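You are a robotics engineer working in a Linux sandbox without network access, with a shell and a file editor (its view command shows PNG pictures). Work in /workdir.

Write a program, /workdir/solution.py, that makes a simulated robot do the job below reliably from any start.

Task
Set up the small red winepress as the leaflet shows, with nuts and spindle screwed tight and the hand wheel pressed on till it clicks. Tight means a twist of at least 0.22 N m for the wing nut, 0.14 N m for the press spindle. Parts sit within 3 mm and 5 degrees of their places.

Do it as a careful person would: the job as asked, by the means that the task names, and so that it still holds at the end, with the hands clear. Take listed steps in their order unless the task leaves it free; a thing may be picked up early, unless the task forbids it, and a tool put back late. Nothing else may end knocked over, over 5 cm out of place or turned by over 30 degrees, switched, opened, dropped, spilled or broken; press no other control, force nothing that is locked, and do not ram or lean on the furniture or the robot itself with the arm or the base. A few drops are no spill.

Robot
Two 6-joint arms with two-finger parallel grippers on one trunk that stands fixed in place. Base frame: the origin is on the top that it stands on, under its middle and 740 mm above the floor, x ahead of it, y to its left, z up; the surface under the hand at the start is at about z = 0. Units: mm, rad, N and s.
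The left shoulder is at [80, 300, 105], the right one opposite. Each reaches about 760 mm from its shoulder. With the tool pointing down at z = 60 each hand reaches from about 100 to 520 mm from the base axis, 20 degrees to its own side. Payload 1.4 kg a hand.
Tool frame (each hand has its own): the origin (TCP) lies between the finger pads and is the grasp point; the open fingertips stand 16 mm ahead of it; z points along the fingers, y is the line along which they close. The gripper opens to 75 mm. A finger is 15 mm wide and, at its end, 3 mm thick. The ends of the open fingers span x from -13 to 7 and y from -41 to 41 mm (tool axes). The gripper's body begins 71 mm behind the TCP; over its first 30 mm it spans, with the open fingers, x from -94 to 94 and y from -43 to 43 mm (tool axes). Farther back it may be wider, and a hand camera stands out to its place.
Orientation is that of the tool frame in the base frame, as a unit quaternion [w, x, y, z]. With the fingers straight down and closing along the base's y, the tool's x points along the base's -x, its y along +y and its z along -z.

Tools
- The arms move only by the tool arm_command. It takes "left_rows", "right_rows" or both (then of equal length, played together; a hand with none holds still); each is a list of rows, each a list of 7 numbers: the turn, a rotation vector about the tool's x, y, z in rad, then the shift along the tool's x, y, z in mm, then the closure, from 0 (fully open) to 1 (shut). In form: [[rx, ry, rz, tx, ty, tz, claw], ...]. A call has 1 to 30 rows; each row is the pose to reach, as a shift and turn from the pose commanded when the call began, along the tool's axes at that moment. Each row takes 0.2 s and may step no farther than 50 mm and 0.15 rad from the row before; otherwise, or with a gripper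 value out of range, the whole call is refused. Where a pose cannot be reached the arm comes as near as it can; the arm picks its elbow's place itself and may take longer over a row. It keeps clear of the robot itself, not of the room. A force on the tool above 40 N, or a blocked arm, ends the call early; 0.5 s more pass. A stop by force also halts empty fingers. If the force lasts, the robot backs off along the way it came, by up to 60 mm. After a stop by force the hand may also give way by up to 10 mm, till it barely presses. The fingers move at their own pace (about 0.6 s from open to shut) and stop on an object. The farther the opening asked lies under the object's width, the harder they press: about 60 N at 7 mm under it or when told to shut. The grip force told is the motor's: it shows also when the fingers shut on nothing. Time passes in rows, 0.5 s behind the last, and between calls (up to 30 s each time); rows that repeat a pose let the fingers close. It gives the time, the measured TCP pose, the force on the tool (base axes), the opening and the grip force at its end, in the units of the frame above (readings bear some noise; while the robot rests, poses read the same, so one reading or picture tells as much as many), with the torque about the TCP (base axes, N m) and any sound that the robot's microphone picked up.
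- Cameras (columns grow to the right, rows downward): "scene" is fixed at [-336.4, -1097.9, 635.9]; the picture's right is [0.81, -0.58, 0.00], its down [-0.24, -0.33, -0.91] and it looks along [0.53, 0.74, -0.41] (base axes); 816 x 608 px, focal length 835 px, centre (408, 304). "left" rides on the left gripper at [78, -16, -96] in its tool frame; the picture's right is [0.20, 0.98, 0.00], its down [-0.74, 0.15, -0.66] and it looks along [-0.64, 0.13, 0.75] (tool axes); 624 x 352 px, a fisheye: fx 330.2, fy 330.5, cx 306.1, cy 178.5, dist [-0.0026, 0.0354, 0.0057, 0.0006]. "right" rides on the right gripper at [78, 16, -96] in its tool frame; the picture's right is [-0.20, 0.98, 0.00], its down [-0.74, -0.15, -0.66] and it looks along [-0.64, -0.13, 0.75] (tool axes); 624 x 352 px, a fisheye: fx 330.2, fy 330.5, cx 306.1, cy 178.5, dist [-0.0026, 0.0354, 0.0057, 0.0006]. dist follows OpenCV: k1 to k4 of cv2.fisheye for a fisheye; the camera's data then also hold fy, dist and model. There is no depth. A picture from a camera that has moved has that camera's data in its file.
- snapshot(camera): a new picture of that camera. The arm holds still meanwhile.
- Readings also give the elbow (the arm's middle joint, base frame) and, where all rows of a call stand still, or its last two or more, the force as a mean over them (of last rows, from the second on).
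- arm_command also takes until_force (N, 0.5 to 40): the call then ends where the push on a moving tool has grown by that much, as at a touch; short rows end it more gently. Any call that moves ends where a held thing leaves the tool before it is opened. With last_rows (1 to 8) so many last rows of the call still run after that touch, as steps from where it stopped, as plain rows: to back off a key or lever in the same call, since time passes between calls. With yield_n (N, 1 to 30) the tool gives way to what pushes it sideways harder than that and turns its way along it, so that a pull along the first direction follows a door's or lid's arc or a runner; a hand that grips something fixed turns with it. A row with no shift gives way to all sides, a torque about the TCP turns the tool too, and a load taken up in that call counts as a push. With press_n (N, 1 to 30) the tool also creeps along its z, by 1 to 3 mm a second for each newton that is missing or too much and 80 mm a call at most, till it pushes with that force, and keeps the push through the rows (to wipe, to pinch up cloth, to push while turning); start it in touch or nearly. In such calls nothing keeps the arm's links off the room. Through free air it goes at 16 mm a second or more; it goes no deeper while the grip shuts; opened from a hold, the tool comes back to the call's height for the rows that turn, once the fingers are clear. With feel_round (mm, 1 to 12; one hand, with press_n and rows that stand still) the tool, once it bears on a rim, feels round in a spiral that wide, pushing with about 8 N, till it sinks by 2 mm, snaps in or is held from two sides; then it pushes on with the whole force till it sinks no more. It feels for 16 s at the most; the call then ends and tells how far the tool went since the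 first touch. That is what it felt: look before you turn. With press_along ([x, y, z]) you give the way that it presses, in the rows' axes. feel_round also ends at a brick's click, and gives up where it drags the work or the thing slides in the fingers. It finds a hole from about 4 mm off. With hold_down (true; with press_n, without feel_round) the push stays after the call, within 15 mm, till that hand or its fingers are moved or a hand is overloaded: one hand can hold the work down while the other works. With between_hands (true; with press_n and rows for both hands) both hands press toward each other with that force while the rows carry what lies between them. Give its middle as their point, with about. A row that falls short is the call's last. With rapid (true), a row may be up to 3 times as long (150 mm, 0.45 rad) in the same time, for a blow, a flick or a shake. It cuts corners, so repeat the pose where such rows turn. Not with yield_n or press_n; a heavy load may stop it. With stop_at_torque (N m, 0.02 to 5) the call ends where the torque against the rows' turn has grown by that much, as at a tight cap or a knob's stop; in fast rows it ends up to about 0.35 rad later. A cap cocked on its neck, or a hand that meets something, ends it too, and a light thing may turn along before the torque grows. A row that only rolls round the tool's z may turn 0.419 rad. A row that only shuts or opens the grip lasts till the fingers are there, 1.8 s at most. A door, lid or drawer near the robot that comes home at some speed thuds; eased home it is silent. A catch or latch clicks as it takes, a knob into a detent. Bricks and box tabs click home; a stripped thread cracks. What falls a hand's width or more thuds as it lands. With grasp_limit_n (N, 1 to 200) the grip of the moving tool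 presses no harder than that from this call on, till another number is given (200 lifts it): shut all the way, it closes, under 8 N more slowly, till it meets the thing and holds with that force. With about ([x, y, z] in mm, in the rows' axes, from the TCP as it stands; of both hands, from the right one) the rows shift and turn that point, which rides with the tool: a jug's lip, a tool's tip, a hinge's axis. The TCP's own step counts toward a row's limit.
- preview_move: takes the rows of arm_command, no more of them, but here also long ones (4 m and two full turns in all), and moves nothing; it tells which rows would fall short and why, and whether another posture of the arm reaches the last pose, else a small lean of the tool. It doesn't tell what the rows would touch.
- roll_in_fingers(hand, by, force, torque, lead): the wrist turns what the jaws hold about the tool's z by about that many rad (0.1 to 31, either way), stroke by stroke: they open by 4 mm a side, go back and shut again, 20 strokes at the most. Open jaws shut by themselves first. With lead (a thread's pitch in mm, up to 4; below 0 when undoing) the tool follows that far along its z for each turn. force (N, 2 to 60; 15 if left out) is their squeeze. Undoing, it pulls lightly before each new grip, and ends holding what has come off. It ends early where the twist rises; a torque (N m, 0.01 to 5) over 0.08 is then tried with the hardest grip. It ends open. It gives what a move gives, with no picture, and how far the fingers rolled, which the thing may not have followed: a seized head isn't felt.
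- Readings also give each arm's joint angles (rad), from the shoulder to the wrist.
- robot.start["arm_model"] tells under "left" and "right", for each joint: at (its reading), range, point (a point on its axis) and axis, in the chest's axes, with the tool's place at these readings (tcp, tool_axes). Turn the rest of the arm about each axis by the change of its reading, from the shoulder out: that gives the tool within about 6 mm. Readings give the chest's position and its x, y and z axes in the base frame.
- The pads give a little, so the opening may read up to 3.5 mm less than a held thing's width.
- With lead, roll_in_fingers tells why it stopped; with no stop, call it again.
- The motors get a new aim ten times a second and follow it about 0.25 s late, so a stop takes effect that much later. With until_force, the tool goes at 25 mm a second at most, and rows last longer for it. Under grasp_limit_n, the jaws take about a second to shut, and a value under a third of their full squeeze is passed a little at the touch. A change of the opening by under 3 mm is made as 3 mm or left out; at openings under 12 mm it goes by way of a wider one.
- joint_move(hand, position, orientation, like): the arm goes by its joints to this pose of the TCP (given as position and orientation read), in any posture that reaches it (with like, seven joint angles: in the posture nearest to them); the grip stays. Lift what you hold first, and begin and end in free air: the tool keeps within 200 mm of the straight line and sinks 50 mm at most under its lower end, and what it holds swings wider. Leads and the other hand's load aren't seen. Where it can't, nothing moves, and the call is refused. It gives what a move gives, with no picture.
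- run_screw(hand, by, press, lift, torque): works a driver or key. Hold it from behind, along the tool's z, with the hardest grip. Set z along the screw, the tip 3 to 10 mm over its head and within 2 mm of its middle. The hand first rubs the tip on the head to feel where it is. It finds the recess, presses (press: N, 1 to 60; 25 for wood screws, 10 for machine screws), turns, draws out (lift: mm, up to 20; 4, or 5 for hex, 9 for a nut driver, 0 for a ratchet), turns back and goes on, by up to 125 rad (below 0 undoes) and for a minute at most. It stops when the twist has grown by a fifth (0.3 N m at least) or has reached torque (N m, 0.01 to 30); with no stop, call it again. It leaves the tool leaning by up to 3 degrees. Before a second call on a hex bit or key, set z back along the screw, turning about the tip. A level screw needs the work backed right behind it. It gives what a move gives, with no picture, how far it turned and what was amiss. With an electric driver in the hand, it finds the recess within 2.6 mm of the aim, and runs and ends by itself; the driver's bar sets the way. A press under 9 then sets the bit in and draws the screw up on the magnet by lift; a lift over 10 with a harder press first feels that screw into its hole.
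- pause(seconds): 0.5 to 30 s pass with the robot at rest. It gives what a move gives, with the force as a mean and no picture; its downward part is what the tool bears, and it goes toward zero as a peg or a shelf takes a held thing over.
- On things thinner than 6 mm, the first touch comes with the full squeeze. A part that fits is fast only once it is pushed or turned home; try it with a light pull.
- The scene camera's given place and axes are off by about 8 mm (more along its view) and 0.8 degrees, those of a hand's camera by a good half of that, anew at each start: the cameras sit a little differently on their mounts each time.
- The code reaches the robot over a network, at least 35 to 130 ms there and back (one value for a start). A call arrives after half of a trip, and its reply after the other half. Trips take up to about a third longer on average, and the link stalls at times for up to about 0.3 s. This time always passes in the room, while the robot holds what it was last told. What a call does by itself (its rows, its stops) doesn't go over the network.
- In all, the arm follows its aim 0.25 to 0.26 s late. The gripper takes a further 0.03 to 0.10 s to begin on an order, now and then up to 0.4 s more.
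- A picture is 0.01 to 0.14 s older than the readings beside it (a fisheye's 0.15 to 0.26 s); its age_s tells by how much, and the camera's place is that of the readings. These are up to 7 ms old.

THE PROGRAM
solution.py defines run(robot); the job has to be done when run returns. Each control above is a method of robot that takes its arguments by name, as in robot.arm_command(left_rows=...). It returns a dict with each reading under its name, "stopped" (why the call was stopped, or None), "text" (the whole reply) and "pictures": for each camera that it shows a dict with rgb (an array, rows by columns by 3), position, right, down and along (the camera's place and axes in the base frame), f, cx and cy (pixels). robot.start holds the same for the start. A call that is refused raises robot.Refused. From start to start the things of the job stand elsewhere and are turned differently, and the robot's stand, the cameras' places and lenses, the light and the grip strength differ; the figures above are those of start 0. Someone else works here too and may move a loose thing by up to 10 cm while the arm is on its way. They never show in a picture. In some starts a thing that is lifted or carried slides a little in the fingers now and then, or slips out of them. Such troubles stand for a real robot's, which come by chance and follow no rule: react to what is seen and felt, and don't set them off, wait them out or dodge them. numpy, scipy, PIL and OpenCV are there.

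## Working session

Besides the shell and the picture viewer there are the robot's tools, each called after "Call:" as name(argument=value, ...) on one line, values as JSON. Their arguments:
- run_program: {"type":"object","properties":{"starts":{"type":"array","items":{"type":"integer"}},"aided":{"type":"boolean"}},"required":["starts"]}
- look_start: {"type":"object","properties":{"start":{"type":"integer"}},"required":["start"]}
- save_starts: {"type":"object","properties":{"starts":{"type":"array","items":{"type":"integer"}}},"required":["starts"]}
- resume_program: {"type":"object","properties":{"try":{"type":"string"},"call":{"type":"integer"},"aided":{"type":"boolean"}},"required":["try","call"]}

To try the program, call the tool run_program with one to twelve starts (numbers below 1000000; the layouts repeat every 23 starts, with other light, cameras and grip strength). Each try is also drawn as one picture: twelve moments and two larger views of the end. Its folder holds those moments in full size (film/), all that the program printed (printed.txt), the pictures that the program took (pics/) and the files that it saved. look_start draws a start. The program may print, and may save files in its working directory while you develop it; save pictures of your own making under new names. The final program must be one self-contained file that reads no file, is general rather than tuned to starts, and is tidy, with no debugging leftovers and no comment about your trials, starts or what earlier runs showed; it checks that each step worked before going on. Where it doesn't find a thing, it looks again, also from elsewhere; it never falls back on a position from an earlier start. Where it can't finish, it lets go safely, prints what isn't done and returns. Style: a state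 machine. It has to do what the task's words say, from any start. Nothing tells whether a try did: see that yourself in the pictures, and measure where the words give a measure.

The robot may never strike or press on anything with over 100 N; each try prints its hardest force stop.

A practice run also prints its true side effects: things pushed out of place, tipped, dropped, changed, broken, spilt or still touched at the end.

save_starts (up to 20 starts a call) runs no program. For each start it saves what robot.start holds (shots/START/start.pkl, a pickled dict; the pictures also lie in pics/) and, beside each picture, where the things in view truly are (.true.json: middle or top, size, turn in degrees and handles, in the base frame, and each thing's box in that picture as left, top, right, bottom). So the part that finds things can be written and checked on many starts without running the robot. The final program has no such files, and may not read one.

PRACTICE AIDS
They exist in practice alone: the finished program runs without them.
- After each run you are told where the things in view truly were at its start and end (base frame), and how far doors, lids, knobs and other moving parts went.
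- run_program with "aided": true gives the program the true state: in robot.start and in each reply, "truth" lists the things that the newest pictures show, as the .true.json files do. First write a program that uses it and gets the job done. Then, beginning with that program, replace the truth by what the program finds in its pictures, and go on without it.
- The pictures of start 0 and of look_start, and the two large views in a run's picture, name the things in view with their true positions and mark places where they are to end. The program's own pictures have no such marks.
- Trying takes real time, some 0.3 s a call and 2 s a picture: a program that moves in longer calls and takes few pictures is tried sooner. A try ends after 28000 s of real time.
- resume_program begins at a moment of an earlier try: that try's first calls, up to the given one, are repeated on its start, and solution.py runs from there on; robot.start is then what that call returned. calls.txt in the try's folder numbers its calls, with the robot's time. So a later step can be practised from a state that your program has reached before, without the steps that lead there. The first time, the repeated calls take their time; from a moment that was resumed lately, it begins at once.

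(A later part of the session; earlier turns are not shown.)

```bash
cd /workdir && cat src/60_arm.py dev/job.py dev/sw0.py
```

```text
# ---------------------------------------------------------------------------
# Driving a soft arm with friction
# ---------------------------------------------------------------------------

FULL_OPENING = 75.0
STIFFNESS = np.array([80.0, 80.0, 80.0, 10.0, 10.0, 10.0]) * 1000
SLACK = np.array([0.12, 0.12, 0.15, 0.2, 0.2, 0.2]) * DEG
READING_NOISE = np.full(6, 0.03 * DEG)
MOUNTS = {1: motion([78, -16, -96, -0.599, -0.488, 1.304]), -1: motion([78, 16, -96, -0.516, -0.633, 1.690])}
SWINGS = lattice([1], *[(-1, 1)] * 5) * [1.0, 1.5, 1.5, 1.5, 1.5, 1.2] * DEG
USUAL_LEAD = np.r_[0.22, 0.3, 0.3, 0.4, 0.4, 0.3, 0, 0.1, 0.07, 0.1, 0.1, 0.1, np.zeros(12)] * DEG
LEAD_SPREAD = np.repeat([0.12, 0.04, 0.15, 0.06], 6) * DEG
ORIGIN = np.zeros(3)


class Trouble(Exception):
    """Something didn't go as it should; the state machine decides what follows."""


def paced(path, speeds):
    """Rows along a joint path, at about the given mm a row for each leg, eased at both ends."""
    poses = forward(path, 0)
    steps = six_vector(inv(poses[:-1]) @ poses[1:])
    lengths = np.max([norm(steps[:, :3]), 330 * norm(steps[:, 3:]), 240 * np.abs(np.diff(path, axis=0)).max(1)], 0)
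    times = np.r_[0, np.cumsum(lengths / speeds + 1e-6)]
    rows = int(times[-1]) + 4
    rates = np.minimum(1, np.minimum(np.arange(1, rows + 1) / 2, np.arange(rows, 0, -1) ** 1.5 / 8))
    at = times[-1] * np.cumsum(rates) / rates.sum()
    return np.stack([np.interp(at, times, joint) for joint in path.T], 1)


def within_limits(q, margin):
    """The nearest posture that the joints allow. Where the elbow can't stretch enough, its neighbours make up for it."""
    lack = np.maximum(0, JOINT_LOW[2] + margin - q[..., 2:3])
    return np.clip(q + lack * [0, -0.49, 1, -0.51, 0, 0], JOINT_LOW + margin, JOINT_HIGH - margin)


def give(frames, point):
    """How far each joint's aim has to lie beyond the joint for a point of the tool to press down with 1 N."""
    return -jacobian(frames, apply(frames[-1], point))[..., 2] / STIFFNESS


class Friction:
    """Learns how far each joint's aim has to lead the joint: friction, sag and the load's weight."""

    def __init__(self):
        self.belief = Belief()
        self.model = self.belief.add(USUAL_LEAD, LEAD_SPREAD)
        self.weight, self.load_at = self.belief.add(np.zeros(1), [0.0]), ORIGIN

    def terms(self, q, direction):
        load = gravity_torque(q)
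        factors = np.stack([direction, direction * np.abs(load), np.ones_like(q), load], -2)
        lift = -give(links(q, 0), self.load_at)
        return np.concatenate([factors[..., k, None, :] * np.eye(6) for k in range(4)] + [lift[..., None]], -1)

    def lead(self, q, direction):
        return self.terms(q, direction + 0 * q) @ np.r_[self.model.value, self.weight.value]

    def learn(self, q, direction, lead, spread):
        weight = np.diag(np.ones(6) / spread ** 2)
        surprise = np.clip(lead - self.lead(q, direction), -5 * spread, 5 * spread)
        self.belief.loosen(self.model, np.repeat([0.01, 0, 0.04, 0], 6) * DEG)
        self.belief.update([[(self.terms(q, direction), weight, weight @ surprise)]])

    def forget(self):
        self.belief.reset(self.model, USUAL_LEAD, LEAD_SPREAD)

    def expect_load(self, weight, point=ORIGIN):
        self.belief.reset(self.weight, np.array([weight]), [0.2 * weight])
        self.load_at = point


class Arm:
    def __init__(self, robot, belief, hand):
        self.robot, self.belief, self.hand = robot, belief, hand
        self.side = 1 if hand == "left" else -1
        base = Frame(belief, None, belief.add(np.eye(4), [8, 8, 8, 0.03, 0.03, 0.03]))
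        flex, flex_spread = np.array([[0, 0.7, 0.95, 7, 13, 13], [0.1, 0.4, 0.4, 2, 3, 4]]) / 1000
        errors = belief.add(np.r_[np.zeros(6), flex], np.r_[np.full(6, 0.035), flex_spread])
        self.tool = Tool(base, self.side, errors, belief.add(np.zeros(6), SLACK), self.joints(robot.start))
        self.eye = Frame(belief, self.tool, belief.add(MOUNTS[self.side], [3, 3, 5, 0.006, 0.006, 0.006]))
        self.friction, self.wood = Friction(), np.zeros(3)
        self.reply, self.held, self.claw = robot.start, None, 0.0
        self.clicked = self.emptied = False
        self.forget_aim()

    q = property(lambda self: self.tool.q)
    pose = property(lambda self: self.tool.pose)
    opening = property(lambda self: self.reply[self.hand + "_opening"])
    twist = property(lambda self: self.reply[self.hand + "_ft_torque"][2])
    base = property(lambda self: np.array([60.0, 300.0 * self.side, 0.0]))

    def balls(self):
        """Balls (x, y, z, radius) that cover the arm as it stands; the last three cover its hand."""
        frames = self.tool.frames(self.q)
        return np.concatenate([np.c_[apply(frames[link], balls[:, :3]), balls[:, 3]] for link, balls in ARM_BALLS.items()])

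    def joints(self, reply):
        q = np.array(reply[self.hand + "_joint angles"], float)[[0, 1, 3, 4, 5, 6]]
        return (q - [0, 0, 0, 0, np.pi / 2, 0]) * [-self.side, 1, 1, 1, -self.side, -self.side]

    def read(self, reply):
        q = self.joints(reply)
        self.belief.fade(self.tool.slack, np.exp(-norm(q - self.q) / 1.5), SLACK)
        self.belief.loosen(self.tool.slack, READING_NOISE)
        self.reply, self.tool.q = reply, q
        self.clicked |= any(sound in str(reply.get("heard")) for sound in ("click", "snap"))
        self.emptied |= "left the tool" in str(reply["stopped"])

    def forget_aim(self):
        """Rows count from the commanded pose; after a stop that is only known roughly."""
        self.aim, self.aim_known, self.direction = self.q, False, np.zeros(6)

    def fix_aim(self):
        """In free air, a joint move makes the commanded pose known again."""
        if self.aim_known:
            return
        aim = within_limits(self.aim, 0.02)
        pose = forward(aim, self.side)
        x, y, z, w = Rotation.from_matrix(pose[:3, :3]).as_quat().tolist()
        try:
            self.read(self.robot.joint_move(hand=self.hand, position=pose[:3, 3].tolist(), orientation=[w, x, y, z]))
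            self.aim, self.aim_known = aim, True
        except self.robot.Refused:
            pass

    def send(self, aims, **options):
        """Plays joint aims as rows, split where a step or a call would be too long."""
        aims = np.r_[[self.aim], within_limits(aims, 0.005)]
        poses = forward(aims, self.side)
        steps = six_vector(inv(poses[:-1]) @ poses[1:])
        parts = np.maximum(norm(steps[:, :3]) / 46, norm(steps[:, 3:]) / 0.14).astype(int) + 1
        aims = np.concatenate([np.linspace(a, b, n + 1)[1:] for a, b, n in zip(aims, aims[1:], parts)])
        for chunk in np.array_split(aims, -(-len(aims) // 30)):
            steps = six_vector(inv(forward(self.aim, self.side)) @ forward(chunk, self.side))
            rows = np.c_[steps[:, 3:], steps[:, :3], np.full(len(steps), self.claw)].tolist()
            try:
                reply = self.robot.arm_command(**{self.hand + "_rows": rows}, **options)
            except self.robot.Refused as refusal:
                raise Trouble(f"a move of the {self.hand} arm was refused: {refusal}")
            self.read(reply)
            self.aim = chunk[-1]
            if reply["stopped"] or any("out of reach" in key for key in reply):
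                self.forget_aim()
                raise Trouble(f"the {self.hand} arm stopped short: {reply['stopped'] or 'out of reach'}")

    def lead_for(self, rows):
        """The aims that take the joints along the rows against their friction."""
        directions, last = [], self.q
        for q in rows:
            self.direction = np.clip(self.direction + (q - last) / (0.08 * DEG), -1, 1)
            directions.append(self.direction)
            last = q
        return rows + self.friction.lead(rows, np.array(directions))

    def bear(self, rows, point, forces, swings=0.0):
        """Follows rows while a point of the tool presses down with the given forces.

        Meanwhile all joints swing to and fro, which keeps them from sticking and rocks the tool about that point.
        """
        frames = self.tool.frames(rows[-1])
        swing = SWINGS[norm(SWINGS @ jacobian(frames, apply(frames[-1], point))[:, :3]).argmin()]
        beats = swings * (-1) ** (np.arange(len(rows)) // 2)
        self.direction = np.zeros(6)
        bends = forces[:, None] * give(self.tool.frames(rows), point)
        self.send(rows + self.friction.lead(rows, self.direction) + bends + np.outer(beats, swing))

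    def arrive(self, q, leeway, spread):
        """Learns from the lag at the end of a move in free air, unless the tool is more than `leeway` off."""
        if norm((self.tool.pose_at(within_limits(q, 0.01)) - self.pose)[:3, 3]) > leeway + 9 * (not self.aim_known):
            self.friction.forget()
            raise Trouble(f"the {self.hand} arm is held back")
        self.friction.learn(self.q, self.direction, self.aim - self.q, spread)

    def settle(self, q, point, swing):
        """In free air, a swing that dies down leaves the joints nearer to their aims than a plain move does."""
        self.bear(np.tile(q, (18, 1)), point, np.zeros(18), np.r_[np.linspace(swing, 0.2, 17), 0])
        self.arrive(q, 10, 0.17 * DEG)

    def follow(self, path, speed=32, free=True):
        """Runs along a joint path, through free air or in touch with something."""
        rows = paced(np.r_[[self.q], path], speed)
        self.send(self.lead_for(np.r_[rows, rows[-1:]]))
        if free:
            self.arrive(rows[-1], 17, np.where(np.abs(self.direction) > 0.99, 0.25, 0.7) * DEG)

    def straight(self, pose, start=None):
        """The joint path on which the tool goes straight to a pose."""
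        return self.tool.joints_for(between(self.pose if start is None else start, pose, np.linspace(0, 1, 13)[1:]))

    def relax(self):
        """Takes the strain off the joints, so that the tool stays where it is and pushes nothing."""
        self.direction = np.zeros(6)
        self.send(np.linspace(self.aim, self.q + self.friction.lead(self.q, self.direction), 3)[1:])

    def grip(self, opening, force=200):
        self.claw = float(np.clip(1 - opening / FULL_OPENING, 0, 1))
        self.send(np.tile(self.aim, (2, 1)), grasp_limit_n=force)

    def snapshot(self, eye=None):
        data = self.robot.snapshot(camera=self.hand)["pictures"][self.hand]
        return Picture(data, eye or self.eye, self.opening, self.wood)
# dev tail: logs, checkpoints, resume
import glob, traceback, json
CFG = json.load(open(os.environ.get('CFG', '/workdir/dev/cfg.json'))); json.dump(CFG, open('cfg.json', 'w'))
LAB = START in CFG.get('lab', [])
def _wrap(cls, name, after):
    f = getattr(cls, name)
    def g(s, *a, **k):
        r = f(s, *a, **k); after(s, r, *a, **k); return r
    setattr(cls, name, g)
def _rel(b, t): return fmt(inv(b.frame) @ t.pose @ inv(b.turned))
def _F(arm): return np.array(arm.reply[arm.hand + '_force'])
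_wrap(Hand, 'line_up', lambda s, r, b, p: log('  lined', _rel(b, s.arm.held), 'want', fmt(p[:6]), 'F', _F(s.arm)))
_wrap(Hand, 'guide', lambda s, r, b, a, k: log('  guided', _rel(b, s.arm.held), 'want', fmt(k[-1][:6]), 'F', _F(s.arm), 'open', s.arm.opening))
_wrap(Hand, 'try_seat', lambda s, r, b, st, aim, al: log('  try_seat', r, aim[:2]))
_wrap(Hand, 'take', lambda s, r, t, tw, h: log('  took', r, s.arm.hand, 'open', s.arm.opening, 'w', h.width, 'pitch', round(h.pitch / DEG), 'grip', s.arm.reply[s.arm.hand + '_grip_force']))
_wrap(Hand, 'let_go', lambda s, r, p: log('  let go'))
def _turned(s, r, angles, **k):
    log(f'   turn rows {len(angles)} got {(s.held_at-s.bearing)/DEG:.0f} twist {s.arm.twist:.2f} open {s.arm.opening:.1f} z {s.thing.pose[2,3]:.1f}', 'F', _F(s.arm), 'drift', (s.arm.pose - s.screwed(s.held_at - s.bearing) @ s.held[0])[:3, 3])
_wrap(Screwing, 'turn_through', _turned)
_wrap(Screwing, 'take_hold', lambda s, r: log(f'  stroke {s.strokes} grip {s.grip} at {(s.held_at-s.low)/DEG:.0f} open {s.arm.opening:.1f} twist {s.arm.twist:.2f}', truth(s.thing.kind, s.thing.middle)))
_read = Arm.read
KEYS = set()
def _read2(s, r):
    _read(s, r)
    new = set(r) - KEYS; KEYS.update(r)
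    odd = [k for k in r if not k.startswith(('left_', 'right_', 'chest', 'left joints', 'right joints')) and k not in ('t', 'text', 'stopped', 'pictures', 'truth', 'stops so far')]
    if odd: log('   reply', {k: r[k] for k in odd})
Arm.read = _read2
def _now(job): return max(a.reply['t'] for a in job.scene.arms)
import builtins
def print(*a, **k):
    if 'file' in k: return builtins.print(*a, **k)
    builtins.print(f'[{REC.n}]', *[str(x)[:900] for x in a]); log('PRINT', *a)
def dev_run(job, state):
    t0 = time.time()
    while state is not State.DONE:
        if state is State.CHOOSE or state is State.CLICK or (state is State.GRIP_THREAD and job.screwing is None):
            os.makedirs('ck', exist_ok=True); save((job, state, REC.n, REC.last), f'ck/{REC.n:04d}.pkl')
            if job.kind in CFG.get('stop_after', []) and not job.todo[job.kind]: state = State.FINISH
        if state not in (State.GRIP_THREAD, State.RUN_DOWN):
            log(state.name, job.kind, f't {_now(job):.0f} real {time.time()-t0:.0f} cpu {time.process_time():.0f}')
        was = state
        state = job.step(state)
        if was is State.CHOOSE and state is State.FETCH:
            p = job.plan; log(f' plan {job.kind} {p.hand.arm.hand} cost {p.cost:.1f} w {p.hold.width} pitch {p.hold.pitch/DEG:.0f} spot {p.spot is not None} seat', fmt(job.seat), 'pinch z', round(p.hold.pinch[2, 3]), 'to tilt', p.spot is not None and round(angle_between(p.spot[:3, 2], UP) / DEG))
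        if was is State.CHECK and job.thing and job.berth:
            log('  sits', _rel(job.berth, job.thing), truth(job.kind, job.thing.middle))
        if LAB:
            if state in (State.GRIP_THREAD, State.CLICK): state = State.ADVANCE
            if state is State.REVIEW: state = State.FINISH
            if job.setbacks > CFG.get('patience', 99) and was is not State.FINISH and state is not State.DONE:
                print('GAVE UP', job.kind)
                try:
                    job.finish()
                except Trouble as e: print('finish', e)
                if job.kind in ('ring', 'yoke', 'spindle') or any(a.held for a in job.scene.arms): state = State.DONE
                else: job.thing.seated = True; state = State.ADVANCE; job.setbacks = 0
        if time.time() - t0 > CFG.get('real', 1e9) and state is State.CHOOSE: state = State.FINISH
        if job.setbacks > CFG.get('patience', 99) and state is not State.DONE and was is not State.FINISH: state = State.FINISH
    print('left', [k for k, v in job.todo.items() if v])
    print(f'calls {REC.n} t {_now(job):.0f} real {time.time()-t0:.0f} cpu {time.process_time():.0f}')
def _mark(r): return (r.get('t'), str(r.get('left_joint angles')), str(r.get('right_joint angles')))
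_put = Recorder.put
def _put2(s, name, k, r):
    _put(s, name, k, r)
    if isinstance(r, dict): s.last = _mark(r)
Recorder.put = _put2
def run(robot):
    robot = Recorder(robot)
    try:
        if robot.start.get('t', 1) > 0.5:
            job, state, robot.n, _ = restore('/workdir/runs/' + CFG['resume'][str(START)], robot)
            for a in job.scene.arms: a.robot = robot
        else: job, state = Job(robot), State.SURVEY
        dev_run(job, state)
    except Exception:
        print('CRASH', traceback.format_exc()[-500:])
# drops on purpose, to practise the recovery
DROPS = [tuple(d) for d in CFG.get('drops', {}).get(str(START), [])]; COUNT = {}
if LAB:
    _r = np.random.default_rng(START)
    DROPS += [(k, n, int(_r.integers(4, 9))) for k, ns in CFG['labdrops'].items() for n in ns]
_insert = Hand.insert
def _insert2(s, berth):
    arm = s.arm; kind = arm.held.kind; COUNT[kind] = COUNT.get(kind, 0) + 1
    d = [d for d in DROPS if d[0] == kind and d[1] == COUNT[kind]]
    if not d: return _insert(s, berth)
    robot = arm.robot
    class Dropper:
        Refused = robot.Refused
        def __getattr__(_, n): return getattr(robot, n)
        def arm_command(_, **k):
            rows = k[arm.hand + '_rows']
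            if len(rows) < 11: return robot.arm_command(**k)
            rows = rows[:min(d[0][2], len(rows) - 5) + 1]
            for r in rows[-2:]: r[6] = 0.0
            arm.robot = robot; arm.read(robot.arm_command(**{arm.hand + '_rows': rows}, grasp_limit_n=200)); arm.forget_aim(); arm.emptied = True
            raise Trouble('dropped on purpose')
    arm.robot = Dropper()
    try: _insert(s, berth)
    finally: arm.robot = robot
Hand.insert = _insert2
def loose_truth(sc, thing):
    out = []
    for tr in REC.truths[::-1]:
        for t in tr:
            if thing.kind == t['name'].split()[-1] and not any(o.known and o.kind == thing.kind and norm(o.middle - t['centre']) < 28 for o in sc.things) and not any(norm(np.array(t['centre']) - u[0]) < 3 for u in out): out.append((t['centre'], t['tilt']))
    return out
_leads = Scene.leads
def _leads2(s, thing, pictures, areas):
    t0 = time.process_time(); os.makedirs('ld', exist_ok=True)
    save((s, s.things.index(thing), areas, [(p.rgb, p.eye.pose, p.eye.local.value, p.opening, p.wood, p.focal, p.centre, p.lens) for p in pictures], list(REC.truths)), f'ld/{REC.n:04d}.pkl')
    L = _leads(s, thing, pictures, areas)
    log(f' leads {thing.kind} pics {len(pictures)} cpu {time.process_time()-t0:.0f} true', loose_truth(s, thing), '|', ' | '.join(f'{"free" if g.free else "flat"} q{g.quality:.2f} {g.middle.round()} t{angle_between(g.pose[:3, 2], UP)/DEG:.0f}' for g in L[:3]))
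    if L and len(pictures) < 4:
        ims = []
        for p in pictures:
            im = _crop(p.rgb, 312, 176, 624, 352, 1, gain=1.25)
            for g, c in zip(L[:2], ((0, 255, 0), (255, 0, 255))):
                for e in g.outlines([p], 1):
                    for u, v in e.uv: cv2.rectangle(im, (int(u + .5), int(v + .5)), (int(u + .5), int(v + .5)), c, -1)
            ims.append(im)
        cv2.imwrite(f'ld/{REC.n:04d}.jpg', np.hstack(ims), [cv2.IMWRITE_JPEG_QUALITY, 92])
    return L
Scene.leads = _leads2
_wrap(Scene, 'accept', lambda s, r, t, g: s.searching and log(' accepted', t.kind, t.middle, 'z axis', t.pose[:3, 2]))
exec(open('/workdir/dev/labload.py').read())
def ldcase(f):
    sc,k,areas,pics,truths=restore(f); thing=sc.things[k]
    out=[]
    for tr in truths[::-1]:
        for t in tr:
            if thing.kind==t['name'].split()[-1] and not any(o.known and o.kind==thing.kind and norm(o.middle-t['centre'])<26 for o in sc.things) and not any(norm(np.array(t['centre'])-u['centre'])<3 for u in out): out.append(t)
    return sc,thing,areas,pics,out
def prep(sc,pics):
    P=[mkpic(p) for p in pics]
    known=[t for t in sc.things if t.known]
    for p in P:
        into=inv(p.eye.pose)
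        outlines=[s.edges for s in sc.sightings([p],known,1) if s.edges.count]
        balls=np.concatenate([a.balls()[:2 if norm(a.eye.pose[:3,3]-p.eye.pose[:3,3])<450 and a.wood is p.wood else None] for a in sc.arms])
        p.blot(outlines,apply(into,balls[:,:3]),balls[:,3])
        p.screens=[(apply(into,t.middle),t.shape.radius,apply(into@t.pose,t.shape.triangles)) for t in known]
    return P
def ldname(f): return f.split('start')[1].replace('/ld/','_')[:-4]
def ldfile(n): return glob.glob(f'/workdir/runs/*_start{n.split("_")[0]}/ld/{n.split("_")[1]}.pkl')[-1]
if __name__=='__main__':
    seen=set(); L=[]
    for f in sorted(glob.glob('/workdir/runs/025_*/ld/*.pkl')):
        sc,thing,areas,pics,tr=ldcase(f)
        if len(pics)!=3 or len(areas)!=1 or np.ptp(areas[0],axis=0)[0]<300: continue
        mid=areas[0].mean(0); tr=[t for t in tr if np.abs(np.array(t['centre'][:2])-mid).max()<190]
        if not tr: continue
        key=(f.split('/')[3],thing.kind,str([t['centre'] for t in tr]))
        if key in seen: continue
        seen.add(key); L.append(ldname(f)); print(ldname(f),thing.kind,mid.round(),[(t['centre'],t['tilt']) for t in tr])
    open('v/cases.txt','w').write(' '.join(L))
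```

```bash
cd /workdir && cat src/40_vision.py; cat dev/labload.py; cat dev/fake.py; cat dev/lab.py; ls runs | tail -14
```

```text
# ---------------------------------------------------------------------------
# Pictures: projection, edges and features
# ---------------------------------------------------------------------------

NUDGE = np.array([0.05] * 3 + [2e-4] * 3)
NUDGES = motion(np.diag(NUDGE))
EDGE_BIAS = 0.5
OPPONENT_COLOURS = np.float32([[0.33, 0.8, 0.3], [0.33, -0.8, 0.3], [0.33, 0, -0.6]])


def hidden(points, triangles, slack=1.0):
    """Which points lie behind a triangle, as seen from the origin."""
    if not len(triangles) or not len(points):
        return np.zeros(len(points), bool)
    sides = np.cross(triangles, np.roll(triangles, -1, 1))
    volume = (sides[:, 0] * triangles[:, 2]).sum(1)
    sides, volume = np.float32(sides[volume < 0]), np.float32(volume[volume < 0])
    rays = np.float32(points * (1 - slack / norm(points))[:, None])
    a, b, c = (rays @ sides[:, k].T for k in range(3))
    return ((np.maximum(np.maximum(a, b), c) <= 0) & (a + b + c < volume)).any(1)


def cone(middle, radius):
    """Half the angle under which a ball is seen from the origin."""
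    return np.arcsin(np.minimum(1, radius / norm(middle)))


def sample(image, uv, how=cv2.INTER_LINEAR):
    return cv2.remap(image, np.float32(uv), None, how, borderMode=cv2.BORDER_REPLICATE)


def colour_gradients(rgb):
    """The gradients of three opponent colours, and how large noise makes them."""
    colours = cv2.GaussianBlur(np.float32(rgb), (0, 0), 0.6) @ OPPONENT_COLOURS
    gx, gy = cv2.Sobel(colours, -1, 1, 0) / 8, cv2.Sobel(colours, -1, 0, 1) / 8
    return gx, gy, 0.7 + 0.012 * cv2.blur(colours[..., 0], (9, 9))


def edge_maps(gx, gy, noise):
    """For eight directions of the normal: how surely an edge runs through each pixel."""
    xx, xy, yy = (np.einsum("ijk,ijk->ij", a, b) / noise ** 2 for a, b in ((gx, gx), (gx, gy), (gy, gy)))
    maps = []
    for angle in np.arange(8) * np.pi / 8:
        c, s = float(np.cos(angle)), float(np.sin(angle))
        across = np.abs(c * c * xx + 2 * c * s * xy + s * s * yy)
        edge = np.maximum(0, np.sqrt(across) - 2 * np.sqrt(np.abs(xx + yy - across))) ** 2
        maps.append(edge / (edge + 6))
    return maps


def tints(rgb):
    """Redness, yellowness and brightness, on a log scale."""
    return np.log(np.float32(rgb) + 20) @ np.float32([[1, 0, 0], [-1, 1, 1], [0, -1, 0]])


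def normal_index(tangent):
    return np.rint(heading(tangent) * 8 / np.pi + 4).astype(int) % 8


class Picture:
    """A picture of a hand's fisheye camera. `eye` is its frame, `wood` the table's tint in that camera."""

    def __init__(self, data, eye, opening, wood):
        self.rgb, self.eye, self.opening, self.wood = data["rgb"], eye, opening, wood
        self.focal = np.array([data["f"], data["fy"]])
        self.centre = np.array([data["cx"], data["cy"]])
        self.lens = np.r_[np.asarray(data["dist"], float)[::-1], 1]
        self.size = np.array(self.rgb.shape[1::-1])
        self.gx, self.gy, self.noise = colour_gradients(self.rgb)
        self.unblotted, self.screens = np.ones(self.noise.shape, np.float32), []
        self.place_gripper()

    def place_gripper(self):
        self.gripper = apply(inv(self.eye.local.value), gripper_triangles(self.opening))

    def project(self, points):
        r = np.hypot(points[..., 0], points[..., 1]) + 1e-9
        angle = np.arctan2(r, points[..., 2])
        scale = angle * np.polyval(self.lens, angle ** 2) / r
        return points[..., :2] * scale[..., None] * self.focal + self.centre

    def rays(self, uv):
        xy = (uv - self.centre) / self.focal
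        angle = r = norm(xy)[..., None] + 1e-9
        for _ in range(8):
            angle = r / np.polyval(self.lens, angle ** 2)
        return np.concatenate([xy / r * np.sin(angle), np.cos(angle)], -1)

    def inside(self, uv, border=3):
        return ((uv > border) & (uv < self.size - 1 - border)).all(-1)

    def shows(self, points, screens):
        """Which points, given in the camera's frame, are in the picture and behind none of the screens."""
        shown = self.inside(self.project(points))
        for triangles in screens:
            shown[shown] = ~hidden(points[shown], triangles)
        return shown

    def screens_for(self, middle, radius):
        """The triangles that may hide a ball; `screens` lists the middle, radius and triangles of things."""
        return [self.gripper] + [triangles for centre, size, triangles in self.screens
                                 if angle_between(middle, centre) < cone(middle, radius) + cone(centre, size)]

    def blot(self, outlines, centres, radii):
        """Takes some outlines and balls out of the picture's edges."""
        for edges in outlines:
            along = edges.across[:, ::-1] * [2.5, -2.5]
            cv2.polylines(self.unblotted, np.int32(8 * np.stack([edges.uv - along, edges.uv + along], 1)), False, 0, 4, shift=3)
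        for (u, v), size in zip(self.project(centres), self.focal[0] * cone(centres, radii)):
            cv2.circle(self.unblotted, (int(u), int(v)), int(size), 0, -1)
        self.gx, self.gy = self.gx * self.unblotted[..., None], self.gy * self.unblotted[..., None]

    def tints_at(self, points):
        return tints(sample(self.rgb, self.project(points)[None])[0]) if len(points) else np.zeros((0, 3))

    def against_wood(self, tint):
        """A tint less the wood's, free of the camera's colour cast and saturation."""
        return (tint - self.wood) / [self.wood[1] + self.wood[0], self.wood[1] + self.wood[0], 1]

    def covered(self, triangles):
        """An image that is 1 where some triangles are in the way and 0 elsewhere."""
        mask = np.zeros(self.rgb.shape[:2], np.float32)
        corners = triangles[(triangles[..., 2] > 1).all(1)]
        along = np.linspace(0, 1, 6)[:, None]
        rims = corners[:, :, None] * (1 - along) + np.roll(corners, -1, 1)[:, :, None] * along
        for rim in self.project(rims).reshape(len(corners), 18, 2):
            cv2.fillPoly(mask, [np.int32(np.rint(rim))], 1)
        return mask

    def open_pixels(self):
        """An image that is 0 on the gripper and at the border, and 1 elsewhere."""
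        return cv2.erode(1 - self.covered(self.gripper), np.ones((7, 7)), borderValue=0)

    def pixels(self, uv):
        """The rows and columns that are nearest to some places."""
        return tuple((uv[..., k] + 0.5).clip(0, self.size[k] - 1).astype(int) for k in (1, 0))

    def features(self):
        """Rays and descriptors of SIFT features off the gripper."""
        grey = cv2.createCLAHE(2.0, (6, 4)).apply(cv2.cvtColor(self.rgb, cv2.COLOR_RGB2GRAY))
        sift = cv2.SIFT_create(1500, contrastThreshold=0.015)
        points, descriptors = sift.detectAndCompute(grey, np.uint8(self.open_pixels()))
        if len(points) < 2:
            return np.zeros((0, 3)), np.zeros((0, 128))
        uv = np.array([point.pt for point in points]) - 0.25
        return self.rays(uv), np.sqrt(descriptors / descriptors.sum(1, keepdims=True))


def outline(shape, T, step):
    """Points, `step` radians apart, on the edges that show from the origin, with their tangents and edge numbers."""
    facing = (shape.normals * (inv(T)[:3, 3] - shape.ends[:, :1])).sum(2) > 0
    ends = shape.ends[(facing[:, 0] != facing[:, 1]) | (shape.sharp & facing[:, 0])]
    seen = apply(T, ends)
    lengths = norm(unit(seen[:, 0]) - unit(seen[:, 1])) / step
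    total = np.r_[0, np.cumsum(lengths)]
    at = np.arange(0.5, total[-1])
    edge = np.searchsorted(total, at) - 1
    tangents = ends[edge, 1] - ends[edge, 0]
    points = ends[edge, 0] + ((at - total[edge]) / lengths[edge])[:, None] * tangents
    shown = ~hidden(apply(T, points), apply(T, shape.triangles))
    return points[shown], unit(tangents[shown]), edge[shown]


class Edges:
    """The outline of a shape in a picture, with the picture's edges near each of its points."""

    def __init__(self, picture, shape, T, screens, reach):
        self.picture = picture
        points, tangents, lines = outline(shape, T, 4 / picture.focal[0])
        seen = apply(T, points)
        shown = picture.shows(seen, screens)
        self.points, self.tangents, self.lines = points[shown], tangents[shown], lines[shown]
        self.count = len(self.points)
        self.share = self.count / max(len(points), 1)
        if self.count:
            self.uv = picture.project(seen[shown])
            along = unit(picture.project(apply(T, self.points + 0.1 * self.tangents)) - self.uv)
            self.across = along[:, ::-1] * [1, -1]
            self.collect(along, reach)

    def collect(self, along, reach):
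        """Keeps the four strongest edges on the normal of each point."""
        picture, steps = self.picture, span(reach, 0.5)
        lines = self.uv[:, None] + steps[:, None] * self.across[:, None]
        gx, gy = (sum(sample(g, lines + k * along[:, None], cv2.INTER_CUBIC) for k in (-1, 0, 1)) / 3
                  for g in (picture.gx, picture.gy))
        slope, skew = (norm(gx * d[:, :1, None] + gy * d[:, 1:, None]) for d in (self.across, along))
        strength = np.maximum(0, slope - 1.5 * skew) / sample(picture.noise, lines)
        a, b, c = slope[:, :-2], slope[:, 1:-1], slope[:, 2:]
        strength = strength[:, 1:-1] * ((b >= a) & (b > c))
        places = steps[1:-1] + 0.25 * (a - c) / np.minimum(a - 2 * b + c, -1e-6)
        best = np.argsort(-strength, 1)[:, :4]
        strength = np.take_along_axis(strength, best, 1)
        self.found = np.take_along_axis(places, best, 1).clip(-reach, reach)
        self.trust = strength ** 2 / (strength ** 2 + 4) * np.sqrt(strength / (strength[:, :1] + 1e-6))

    def offsets(self, T):
        return ((self.picture.project(apply(T, self.points)) - self.uv) * self.across).sum(-1)

    def agreement(self, T, blur):
        """For each point, how well an edge of the picture lies on it."""
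        misses = self.found - self.offsets(T)[..., None]
        return (self.trust * np.exp(-0.5 * (misses / blur) ** 2)).max(-1)

    def pull(self, T, blur):
        """Information and gradient for a small motion of the shape in its own axes."""
        offsets = self.offsets(T)
        misses = self.found - offsets[:, None]
        shares = self.trust * np.exp(-0.5 * (misses / blur) ** 2)
        total = shares.sum(1)
        miss = (shares * misses).sum(1) / (total + 1e-9)
        J = (self.offsets(T @ NUDGES) - offsets) / NUDGE[:, None]
        weights = total / (total + 0.15) / blur ** 2
        weighted = J * weights
        shared = np.array([np.bincount(self.lines, row) for row in weighted])
        weighted -= (shared / (np.bincount(self.lines, weights) + EDGE_BIAS ** -2))[:, self.lines] * weights
        damping = np.eye(6) + weighted @ J.T @ self.common_error(T)
        return np.linalg.solve(damping, weighted @ J.T), np.linalg.solve(damping, weighted @ miss)

    def common_error(self, T):
        """The covariance of errors that all points share, which their number doesn't lessen."""
        middle = self.points.mean(0)
        sight = middle - inv(T)[:3, 3]
        sideways = 0.2 * norm(sight) / self.picture.focal[0]
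        turning = sideways / (norm(self.points - middle).mean() + 1)
        cov = np.diag([sideways ** 2] * 3 + [turning ** 2] * 3)
        cov[:3, :3] += np.outer(sight, sight) * turning ** 2
        carry = adjoint(shift(*middle))
        return carry @ cov @ carry.T


class Overlap:
    """Features that two pictures share."""

    def __init__(self, first, second, features):
        self.eyes = first.eye, second.eye
        (rays_a, a), (rays_b, b) = features[first], features[second]
        self.rays = np.zeros((2, 0, 3))
        if len(a) and len(b):
            likeness = a @ b.T
            match, top = likeness.argmax(1), np.partition(likeness, -2, 1)[:, -2:]
            mutual = likeness.argmax(0)[match] == np.arange(len(a))
            good = mutual & (1 - top[:, 1] < 0.6 * (1 - top[:, 0])) & (top[:, 1] > 0.85)
            self.rays = np.stack([rays_a[good], rays_b[match[good]]])

    def geometry(self, A, B):
        """Per feature: the pixels by which its rays miss each other, where they cross and how sharply."""
        a, b = (rays @ np.swapaxes(T[..., :3, :3], -1, -2) for rays, T in zip(self.rays, (A, B)))
        start = A[..., None, :3, 3]
        baseline = B[..., None, :3, 3] - start
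        ta, tb, ab = np.cross(baseline, a), np.cross(baseline, b), np.cross(a, b)
        miss = 330 * (ta * b).sum(-1) / np.sqrt((ta * ta + tb * tb).sum(-1) + 1e-9)
        depth = (tb * ab).sum(-1) / ((ab * ab).sum(-1) + 1e-12)
        return miss, start + depth[..., None] * a, np.where(depth > 100, norm(ab), 0)

    def term(self, blur):
        A, B = (eye.pose for eye in self.eyes)
        miss, _, crossing = self.geometry(A, B)
        J = np.concatenate([(self.geometry(*moved)[0] - miss) / NUDGE[:, None]
                            for moved in ((NUDGES @ A, B), (A, NUDGES @ B))])
        weighted = J * (crossing > 0) / (1 + (miss / blur) ** 2 / 2) ** 2 / blur ** 2
        return np.concatenate([eye.jacobian() for eye in self.eyes]), weighted @ J.T, -weighted @ miss

    def points(self):
        miss, points, crossing = self.geometry(*(eye.pose for eye in self.eyes))
        return points[(np.abs(miss) < 0.8) & (crossing > 0.2)]
exec(open('/workdir/dev/load.py').read())
import os,re
def mkpic(t):
    rgb,pose,local,opening,wood,focal,centre,lens=t
    return Picture(dict(rgb=rgb,f=focal[0],fy=focal[1],cx=centre[0],cy=centre[1],dist=lens[:-1][::-1]),types.SimpleNamespace(pose=pose,local=types.SimpleNamespace(value=local)),opening,wood)
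def cases(pat='024_*'):
    return sorted(glob.glob(f'/workdir/runs/{pat}/ck/*.pkl'))
def case(f):
    job,k,at,pics,truths=restore(f); thing=job.scene.things[k]
    return job,thing,at,[mkpic(p) for p in pics],truths
def name(f): return f.split('start')[1].replace('/ck/','_')[:-4]
def true_of(f,thing,truths,job):
    """the true entries of this kind that no known thing accounts for"""
    sc=job.scene; out=[]
    for tr in truths[::-1]:
        for t in tr:
            if thing.kind==t['name'].split()[-1] and not any(o.known and o.kind==thing.kind and norm(o.middle-t['centre'])<22 for o in sc.things) and not any(norm(np.array(t['centre'])-u['centre'])<3 for u in out): out.append(t)
    return out
# smoke test: an ideal robot and blind trust instead of pictures.  fake.py RUN [seed] [chaos]
exec(open('/workdir/dev/load.py').read())
run=sys.argv[1];rng=np.random.default_rng(int(sys.argv[2]) if len(sys.argv)>2 else 0);chaos=float(sys.argv[3]) if len(sys.argv)>3 else 0
class Fake:
    class Refused(Exception): pass
    n=0;rows=0;twist=0;strokes=0
    def reply(s,arm,q,opening,stopped=None):
        s.n+=1;j=q*[-arm.side,1,1,1,-arm.side,-arm.side]+[0,0,0,0,np.pi/2,0]
        return {arm.hand+'_joint angles':np.insert(j,2,0).tolist(),arm.hand+'_opening':opening,arm.hand+'_ft_torque':[0,0,s.twist],'stopped':stopped,'heard':'click' if state is State.CLICK else None}
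    def arm_command(s,**k):
        arm=next(a for a in job.scene.arms if a.hand+'_rows' in k);rows=np.array(k[arm.hand+'_rows']);s.rows+=len(rows)
        assert len(rows)<=30 and np.isfinite(rows).all()
        aim=inverse(forward(arm.aim,arm.side)@motion(rows[-1,[3,4,5,0,1,2]]),arm.side)
        q=aim-arm.friction.lead(aim,arm.direction);opening=75*(1-rows[-1,6]);stopped=None
        if state is State.CLICK and opening<40 and arm.tool.pose_at(q)[2,3]<job.thing.pose[2,3]+15: q=arm.q
        if opening==0:
            if state in (State.GRIP_THREAD,State.RUN_DOWN,State.TIGHTEN): opening=arm.opening if arm.opening<40 and state is not State.GRIP_THREAD else s.width()
            elif arm.held: opening=arm.opening
            elif state is State.FETCH: opening=job.plan.hold.width
        s.twist=0
        if state in (State.RUN_DOWN,State.TIGHTEN) and job.screwing.strokes>2: s.twist=0.4
        if rng.random()<chaos and state is not State.SURVEY:
            stopped='chaos';q=(q+arm.q)/2
            if arm.held and rng.random()<.5: opening=0;arm.held.was=s.last_pose.get(arm.held)
        return s.reply(arm,q,opening,stopped)
    last_pose={}
    def width(s):
        w=job.screwing;return w.thread.pinches[int(np.argmin([abs(six_vector(inv(w.axis@turn(2,w.bearing)@g)@w.arm.pose)[:3]).sum() for g in w.grips]))].width
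    def joint_move(s,hand,position,orientation):
        arm=next(a for a in job.scene.arms if a.hand==hand);return s.reply(arm,within_limits(arm.aim,0.02),arm.opening)
R=Fake();sc=restore(sorted(glob.glob(f'/workdir/runs/{run}/ck/*.pkl'))[0],R)[0].scene
for a in sc.arms: a.robot=R
_S=Scene;Scene=lambda r:sc;job=Job(R);Scene=_S
def examine(s,arm,thing,doubt,frame=None,instead=None,others=()):
    if rng.random()<chaos*3: return 0.2
    if instead is not None: thing.local.value=thing.local.value@inv(thing.pose)@instead
    if thing.parent is None: R.last_pose[thing]=thing.pose
    elif thing is arm.held and job.plan.spot is not None: R.last_pose[thing]=job.plan.spot
    return 1.0
Scene.examine=examine
import types
def leads(s,thing,pictures,areas):
    pose=R.last_pose.get(thing,shift(250,-400)@RESTS[thing.kind][0][0])
    g=types.SimpleNamespace(pose=pose,middle=apply(pose,thing.shape.middle),quality=1,free=False,shape=thing.shape);g.or_reversed=lambda:g
    return [g]*int(rng.random()<0.8)
Scene.leads=leads
Scene.search_picture=lambda s,arm:types.SimpleNamespace(eye=types.SimpleNamespace(pose=arm.eye.pose))
state=State.CHOOSE;t0=time.time();log=[]
while state is not State.DONE:
    if state is State.CHOOSE: log.append('|'+(job.kind or '')[:2])
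    elif state not in (State.FETCH,State.INSERT,State.CHECK,State.ADVANCE): log.append(state.name[:4].lower())
    if state is State.GRIP_THREAD and job.screwing is None: job.thing.put(job.berth.pose(key(5)),ON_THREAD,job.berth.base)
    state=job.step(state)
print(' '.join(log));print(run,'left',[k for k,v in job.todo.items() if v],'calls',R.n,'rows',R.rows,f'{time.time()-t0:.0f}s')
import sys,re
for run in sys.argv[1:]:
    print('==',run)
    on=False; last=None; n=0
    for l in open(f'runs/{run}/dev.txt'):
        l=l.rstrip()
        m=re.match(r'\[(\d+)\]\s+(.*)',l)
        if not m: continue
        c,s=m.groups()
        if s.startswith('PRINT'):
            if 'dropped on' in s: on=True; print(f'[{c}] DROP'); n=0; continue
            print(f'  [{c}]',s[6:110]); 
            if 'GAVE UP' in s: on=False
        elif s.startswith('ADVANCE'): 
            if on: print(f'  [{c}] ok')
            on=False
        elif on:
            n+=1 if s.startswith(('leads','plan','accepted')) else 0
            if s.startswith('leads'):
                if n>9: continue
                s=re.sub(r' cpu \d+','',s); s=s.replace('.0','').replace('leads ','L ').replace('. ',' ').replace('.]',']'); s=re.sub(r'\s+',' ',s)
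                p=s.split('|'); print(f'  [{c}]','|'.join(p[:2])[:130])
            elif s.startswith('accepted'): print(f'  [{c}]',re.sub(r'\s+',' ',s)[:90])
            elif s.startswith('plan'): print(f'  [{c}]',re.sub(r'seat \(.*\)','',s))
            elif s.startswith('took'): print(f'  [{c}]',s[:40])
024_start101
024_start102
024_start103
024_start104
025_start105
025_start106
025_start107
025_start108
025_start109
025_start110
025_start111
025_start112
025_start113
025_start114
```

```bash
cd /workdir && cat src/20_shapes.py | sed -n 1,200p; cat dev/ed.py
```

```text
# ---------------------------------------------------------------------------
# Shapes of the parts and of the gripper
# ---------------------------------------------------------------------------

def polygon(radius, z, corners, at=(0, 0)):
    """A level regular polygon. Up to eight corners, the radius is that of its flats."""
    a = (np.arange(corners) + 0.5) * 2 * np.pi / corners
    r = radius / np.cos(np.pi / corners) if corners <= 8 else radius
    return np.c_[at[0] + r * np.cos(a), at[1] + r * np.sin(a), np.full(corners, float(z))]


def rectangle(a, b, z, at=(0, 0)):
    return np.array([(a, b, z), (-a, b, z), (-a, -b, z), (a, -b, z)], float) + [*at, 0]


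class Shape:
    """A rigid body: triangles that hide things, edges that show, solids to keep clear of."""

    def __init__(self):
        self.triangles = np.zeros((0, 3, 3))
        self.ends = np.zeros((0, 2, 3))
        self.normals = np.zeros((0, 2, 3))
        self.sharp = np.zeros(0, bool)
        self.solids = []

    def middle(self):
        return (self.ends.min((0, 1)) + self.ends.max((0, 1))) / 2

    def radius(self):
        return norm(self.ends - self.middle).max()

    def skin(self):
        """Points spread evenly over the surface."""
        a, b, c = np.swapaxes(self.triangles, 0, 1)
        areas = np.cumsum(norm(np.cross(b - a, c - a)))
        faces = np.searchsorted(areas, (np.arange(150) + 0.5) / 150 * areas[-1])
        return np.einsum("pk,pkd->pd", np.random.default_rng(0).dirichlet([1, 1, 1], 150), self.triangles[faces])

    def add_edges(self, a, b, n1, n2, sharp):
        self.ends = np.r_[self.ends, np.stack([a, b], 1)]
        self.normals = np.r_[self.normals, np.stack([n1 + 0 * a, n2 + 0 * a], 1)]
        self.sharp = np.r_[self.sharp, sharp | np.zeros(len(a), bool)]

    def loft(self, rings, closed=False, T=np.eye(4), unseen=()):
        """Skins a stack of rings; the last joins the first if closed, else both get a lid."""
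        rings = apply(T, np.array(rings, float))
        if closed:
            low, high = rings, np.roll(rings, -1, 0)
        else:
            first, last = (0 * ring + ring.mean(0) for ring in rings[[0, -1]])
            low, high = np.r_[[first], rings], np.r_[rings, [last]]
        low_next, high_next = np.roll(low, -1, 1), np.roll(high, -1, 1)
        normals = unit(np.cross(high_next - low, high - low_next))
        faces = np.r_[np.stack([low, low_next, high_next], 2), np.stack([low, high_next, high], 2)]
        faces = faces.reshape(-1, 3, 3)
        areas = norm(np.cross(faces[:, 1] - faces[:, 0], faces[:, 2] - faces[:, 0]))
        self.triangles = np.r_[self.triangles, faces[areas > 1e-6]]
        for k, ring in enumerate(rings):
            n1, n2 = normals[[k - 1, k] if closed else [k, k + 1]]
            if k not in unseen:
                self.add_edges(ring, np.roll(ring, -1, 0), n1, n2, (n1 * n2).sum(1) < 0.85)
        for a, b, n1 in zip(low, high, normals):
            n2 = np.roll(n1, 1, 0)
            if np.ptp(n1, axis=0).max() > 0.05:
                self.add_edges(a, b, n1, n2, (n1 * n2).sum(1) < 0.85)
        return self

    def lathe(self, profile, corners=24, at=(0, 0), closed=False, unseen=()):
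        self.loft([polygon(r, z, corners, at) for r, z in profile], closed, unseen=unseen)
        return self

    def box(self, a, b, z0, z1, at=(0, 0), T=np.eye(4)):
        self.loft([rectangle(a, b, z0, at), rectangle(a, b, z1, at)], T=T)
        return self.brick(a, b, z0, z1, at, T)

    def mark(self, ring, T=np.eye(4)):
        """A line on a face that looks up, such as the rim of a hole."""
        ring = apply(T, ring)
        self.add_edges(ring, np.roll(ring, -1, 0), T[:3, 2], T[:3, 2], True)
        return self

    def brick(self, a, b, z0, z1, at=(0, 0), T=np.eye(4)):
        self.solids.append((inv(T @ shift(*at, (z0 + z1) / 2)), np.array([a, b, (z1 - z0) / 2]), None))
        return self

    def tube(self, r0, r1, z0, z1, at=(0, 0)):
        r0 = r0 or -r1
        half = np.array([r1 - r0, z1 - z0]) / 2
        self.solids.append((inv(shift(*at, (z0 + z1) / 2)), half, (r0 + r1) / 2))
        return self

    def distance(self, points):
        """Signed distance of points, in the shape's frame, from its solids."""
        nearest = np.inf
        for into, half, radius in self.solids:
            p = points @ into[:3, :3].T + into[:3, 3]
            if radius is not None:
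                p = np.stack([np.hypot(p[..., 0], p[..., 1]) - radius, p[..., 2]], -1)
            out = np.abs(p) - half
            nearest = np.minimum(nearest, norm(np.maximum(out, 0)) + np.minimum(out.max(-1), 0))
        return nearest


POST_Y, SHOULDER_Z, STUD_TOP = 90.0, 166.3, 192.0
TRAY_FLOOR, PLATE_TOP, BOARD_TOP, WEB_TOP = 56.0, 60.0, 6.0, 9.0
BEAKER_SPOT, SPOT_TOP = (-90.0, -90.0), 7.0
SLOT_RADIUS, RING_HEIGHT, STAVE_LENGTH = 47.4, 22.0, 90.0
HOOP_SKIRT, YOKE_HEIGHT, PLUNGER_HEIGHT, PARCEL_HEIGHT = 13.0, 14.0, 66.0, 36.0
SHANK_LENGTH, HEX_TOP, PEG_TOP = 48.1, 64.2, 78.0
LEAFLET_LEAN = turn(1, -60 * DEG)
RACK_PLACES = [shift(x, y, 6.0) for x in (-64.5, -21.5, 21.5, 64.5) for y in (-29.25, 29.25)]


def make_press():
    press = Shape().lathe([(78, 52), (78, 66), (74, 66), (74, TRAY_FLOOR)], 48)
    press.lathe([(37.4, TRAY_FLOOR), (37.4, PLATE_TOP)], 8)
    press.tube(0, 78, 0, TRAY_FLOOR).tube(74, 78, 52, 66).box(15, 103, 33, 48)
    for y in (-POST_Y, POST_Y):
        press.lathe([(7.4, 48), (7.4, SHOULDER_Z), (4, SHOULDER_Z), (4, STUD_TOP)], 20, (0, y))
        press.tube(0, 7.4, 48, SHOULDER_Z, (0, y)).tube(0, 4, SHOULDER_Z, STUD_TOP, (0, y))
    press.box(15, 8.6, 51, 63, (93, 0), turn(2, -135 * DEG))
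    press.box(96.6, 115.6, 0, BOARD_TOP, (-27, -8))
    for radius in (28.5, 30.5):
        press.mark(polygon(radius, BOARD_TOP, 32, BEAKER_SPOT))
    return press


def make_ring():
    ring = Shape().lathe([(56.6, 0), (56.6, RING_HEIGHT), (38, RING_HEIGHT), (38, 0)], 8, closed=True)
    for k in range(8):
        ring.mark(rectangle(6.3, 13.3, RING_HEIGHT, (SLOT_RADIUS, 0)), turn(2, k * np.pi / 4))
    return ring.tube(39, 59, 0, RING_HEIGHT)


def make_hoop():
    profile = [(57.9, 0), (57.9, 17), (42.9, 17), (42.9, HOOP_SKIRT), (54.5, HOOP_SKIRT), (54.5, 0)]
    return Shape().lathe(profile, 8, closed=True, unseen=(3, 4, 5)).tube(44, 60, 0, 17)


def make_plunger():
    profile = [(36.5, 0), (36.5, 10.9), (13.95, 11.9), (13.95, 63.5), (13.3, 64), (13.85, 64), (13.85, PLUNGER_HEIGHT)]
    return Shape().lathe(profile, 32, unseen=(4, 5)).tube(0, 36.5, 0, 11).tube(0, 14, 0, PLUNGER_HEIGHT)


def make_yoke():
    yoke = Shape().box(104.7, 13.9, 0, YOKE_HEIGHT).mark(polygon(7.9, YOKE_HEIGHT, 16))
    for x in (-POST_Y, POST_Y):
        yoke.mark(polygon(4.9, YOKE_HEIGHT, 16, (x, 0)))
    return yoke


def make_nut():
    nut = Shape().lathe([(8.4, 0), (8.4, 11.1), (4.2, 11.1), (4.2, 0)], 20, closed=True)
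    wing = np.array([(7.3, 3), (18.8, 8.4), (18.8, 21.8), (12, 21.8), (7.3, 11.6)])
    for angle in (0, np.pi):
        faces = [np.c_[wing, np.full(5, side)] for side in (-1.8, 1.8)]
        nut.loft(faces, T=turn(2, angle) @ turn(0, np.pi / 2))
    return nut.tube(0, 8.4, 0, 11.1).brick(18.8, 1.8, 7, 21.8)


def make_spindle():
    spindle = Shape().lathe([(6.9, 0), (6.9, SHANK_LENGTH)], 20).tube(0, 7, 0, PEG_TOP)
    spindle.lathe([(13, SHANK_LENGTH), (13, HEX_TOP)], 6).tube(0, 14, SHANK_LENGTH, HEX_TOP)
    return spindle.lathe([(4, HEX_TOP), (4, PEG_TOP - 1)], 20)


def make_wheel():
    profile = [(29, 2), (29, 12), (25, 14), (23, WEB_TOP), (11, WEB_TOP), (9, 14), (5.3, 14), (5.3, 0)]
    return Shape().lathe(profile, 32, closed=True, unseen=(7,)).tube(0, 29, 0, 13)


def make_rack(stave_places=()):
    rack = Shape().box(85.9, 54, 0, 25.7)
    for place in stave_places:
        rack.box(6, 13, 20, STAVE_LENGTH, T=place)
    return rack


SHAPES = {
    "press": make_press(),
    "ring": make_ring(),
    "hoop": make_hoop(),
    "yoke": make_yoke(),
    "nut": make_nut(),
    "spindle": make_spindle(),
    "wheel": make_wheel(),
    "stave": Shape().loft([rectangle(3.6, 10.6, 0), rectangle(6, 13, 2.4), rectangle(6, 13, STAVE_LENGTH)])
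                    .brick(6, 13, 0, STAVE_LENGTH),
    "beaker": Shape().lathe([(25.5, 0), (27.1, 40), (24, 40), (22, 4)], 32, unseen=(3,)).tube(0, 26.5, 0, 40),
    "parcel": Shape().lathe([(25.4, 0), (29.1, 7.6), (29.2, 28.4), (25.4, PARCEL_HEIGHT)])
                     .tube(0, 29, 0, PARCEL_HEIGHT),
    "plunger": make_plunger(),
    "block": Shape().box(26.8, 26.8, 0, 34).mark(polygon(8, 34, 16)),
    "rack": make_rack(),
    "leaflet": Shape().box(168, 211, -3, 0, (168, 0), LEAFLET_LEAN).brick(168, 211, -40, 0, (168, 0), LEAFLET_LEAN),
}

def sub(f,a,b,n=1):
    f='/workdir/src/'+[x for x in __import__('os').listdir('/workdir/src') if x.startswith(str(f))][0]
    s=open(f).read(); assert s.count(a)>=1,(f,a); open(f,'w').write(s.replace(a,b,n))
def block(f,start,end,new):
    f='/workdir/src/'+[x for x in __import__('os').listdir('/workdir/src') if x.startswith(str(f))][0]
    s=open(f).read(); i=s.index(start); j=s.index(end,i+1) if end else len(s); open(f,'w').write(s[:i]+new+s[j:])
```

```bash
cd /workdir && awk -F'[][]' '$2>=90 && $2<=215' runs/025_start108/dev.txt | cut -c1-230 | head -90
```

```text
[97]  leads beaker pics 3 cpu 2 true [([324.0, -474.0, 25.0], 88)] | flat q0.55 [ 321. -476.   26.] t88
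[97]  accepted beaker [ 320.6  -476.18   26.26] z axis [ 0.41 -0.91  0.03]
[97] CHOOSE beaker t 242 real 424 cpu 64
[97]  plan beaker right cost 0.5 w 53 pitch 85 spot True seat (-90.0 -90.0 7.0 | 0.0 0.0 0.0) pinch z 28 to tilt 88
[97] FETCH beaker t 242 real 445 cpu 73
[100]  examine beaker sup 0.89 moved (-1.6 -0.2 -0.9 | -0.6 -2.2 -0.1) tool (-2.1 -3.9 -0.3 | 0.0 0.4 2.4)
[102]  examine beaker sup 0.62 moved (0.5 -0.4 0.2 | -0.6 -0.1 0.0) tool (0.2 -0.6 -0.3 | -0.4 0.1 -0.2)
[107]  examine beaker sup 0.78 moved (0.0 -1.1 0.6 | -1.5 0.6 0.0) tool (-0.5 0.0 0.3 | 0.0 -0.2 -0.0)
[107]   took True right open 51.0 w 53 pitch 85 grip 15.7
[107] SET_DOWN beaker t 269 real 477 cpu 75
[110]  examine beaker sup 0.74 moved (-0.1 -0.0 0.0 | -0.1 0.2 -0.0) tool (-1.1 -0.6 -0.2 | 0.1 -0.0 -0.1)
[112]   guided (-3.3 -1.3 1.2 | -0.3 -0.4 0.1) want (0.0 0.0 -1.0 | 0.0 0.0 0.0) F [0.7 0.8 2.3] open 51.0
[114]   let go
[116] SEARCH beaker t 295 real 510 cpu 77
[126]  leads beaker pics 3 cpu 3 true [([427.0, -17.0, 25.0], 88)] | flat q0.62 [423. -16.  26.] t88
[126] VERIFY beaker t 318 real 543 cpu 82
[135]  leads beaker pics 3 cpu 3 true [([427.0, -17.0, 25.0], 88)] | free q0.58 [424. -17.  28.] t84
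[135]  accepted beaker [423.51 -16.51  27.76] z axis [-0.74  0.66  0.11]
[135] CHOOSE beaker t 341 real 568 cpu 87
[135]  plan beaker right cost 3.5 w 53 pitch 35 spot False seat (-90.0 -90.0 7.0 | 0.0 0.0 0.0) pinch z 28 to tilt False
[135] FETCH beaker t 341 real 570 cpu 88
[139]  examine beaker sup 0.93 moved (-0.5 -1.3 -0.5 | 11.4 -0.6 0.2) tool (-0.6 -0.3 -0.2 | 0.3 -0.1 -0.1)
[141]  examine beaker sup 0.30 moved (-0.1 0.2 0.1 | 0.2 0.1 0.0) tool (-0.4 -0.6 -1.2 | 0.2 0.1 -0.0)
[142] SEARCH beaker t 365 real 594 cpu 90
[152]  leads beaker pics 3 cpu 3 true [([427.0, -17.0, 25.0], 88)] | flat q0.30 [401.   3.  26.] t88 | flat q0.32 [424. -17.  26.] t88
[152] VERIFY beaker t 388 real 621 cpu 94
[160]  leads beaker pics 3 cpu 2 true [([427.0, -17.0, 25.0], 88)] | flat q0.42 [402.   4.  26.] t88 | flat q0.28 [431. -23.  26.] t88
[160] VERIFY beaker t 414 real 648 cpu 97
[168]  leads beaker pics 3 cpu 2 true [([427.0, -17.0, 25.0], 88)] | free q0.35 [435. -27.  32.] t104 | free q0.39 [401.   4.  26.] t91
[168] VERIFY beaker t 435 real 672 cpu 101
[168] SWEEP beaker t 435 real 672 cpu 101
```

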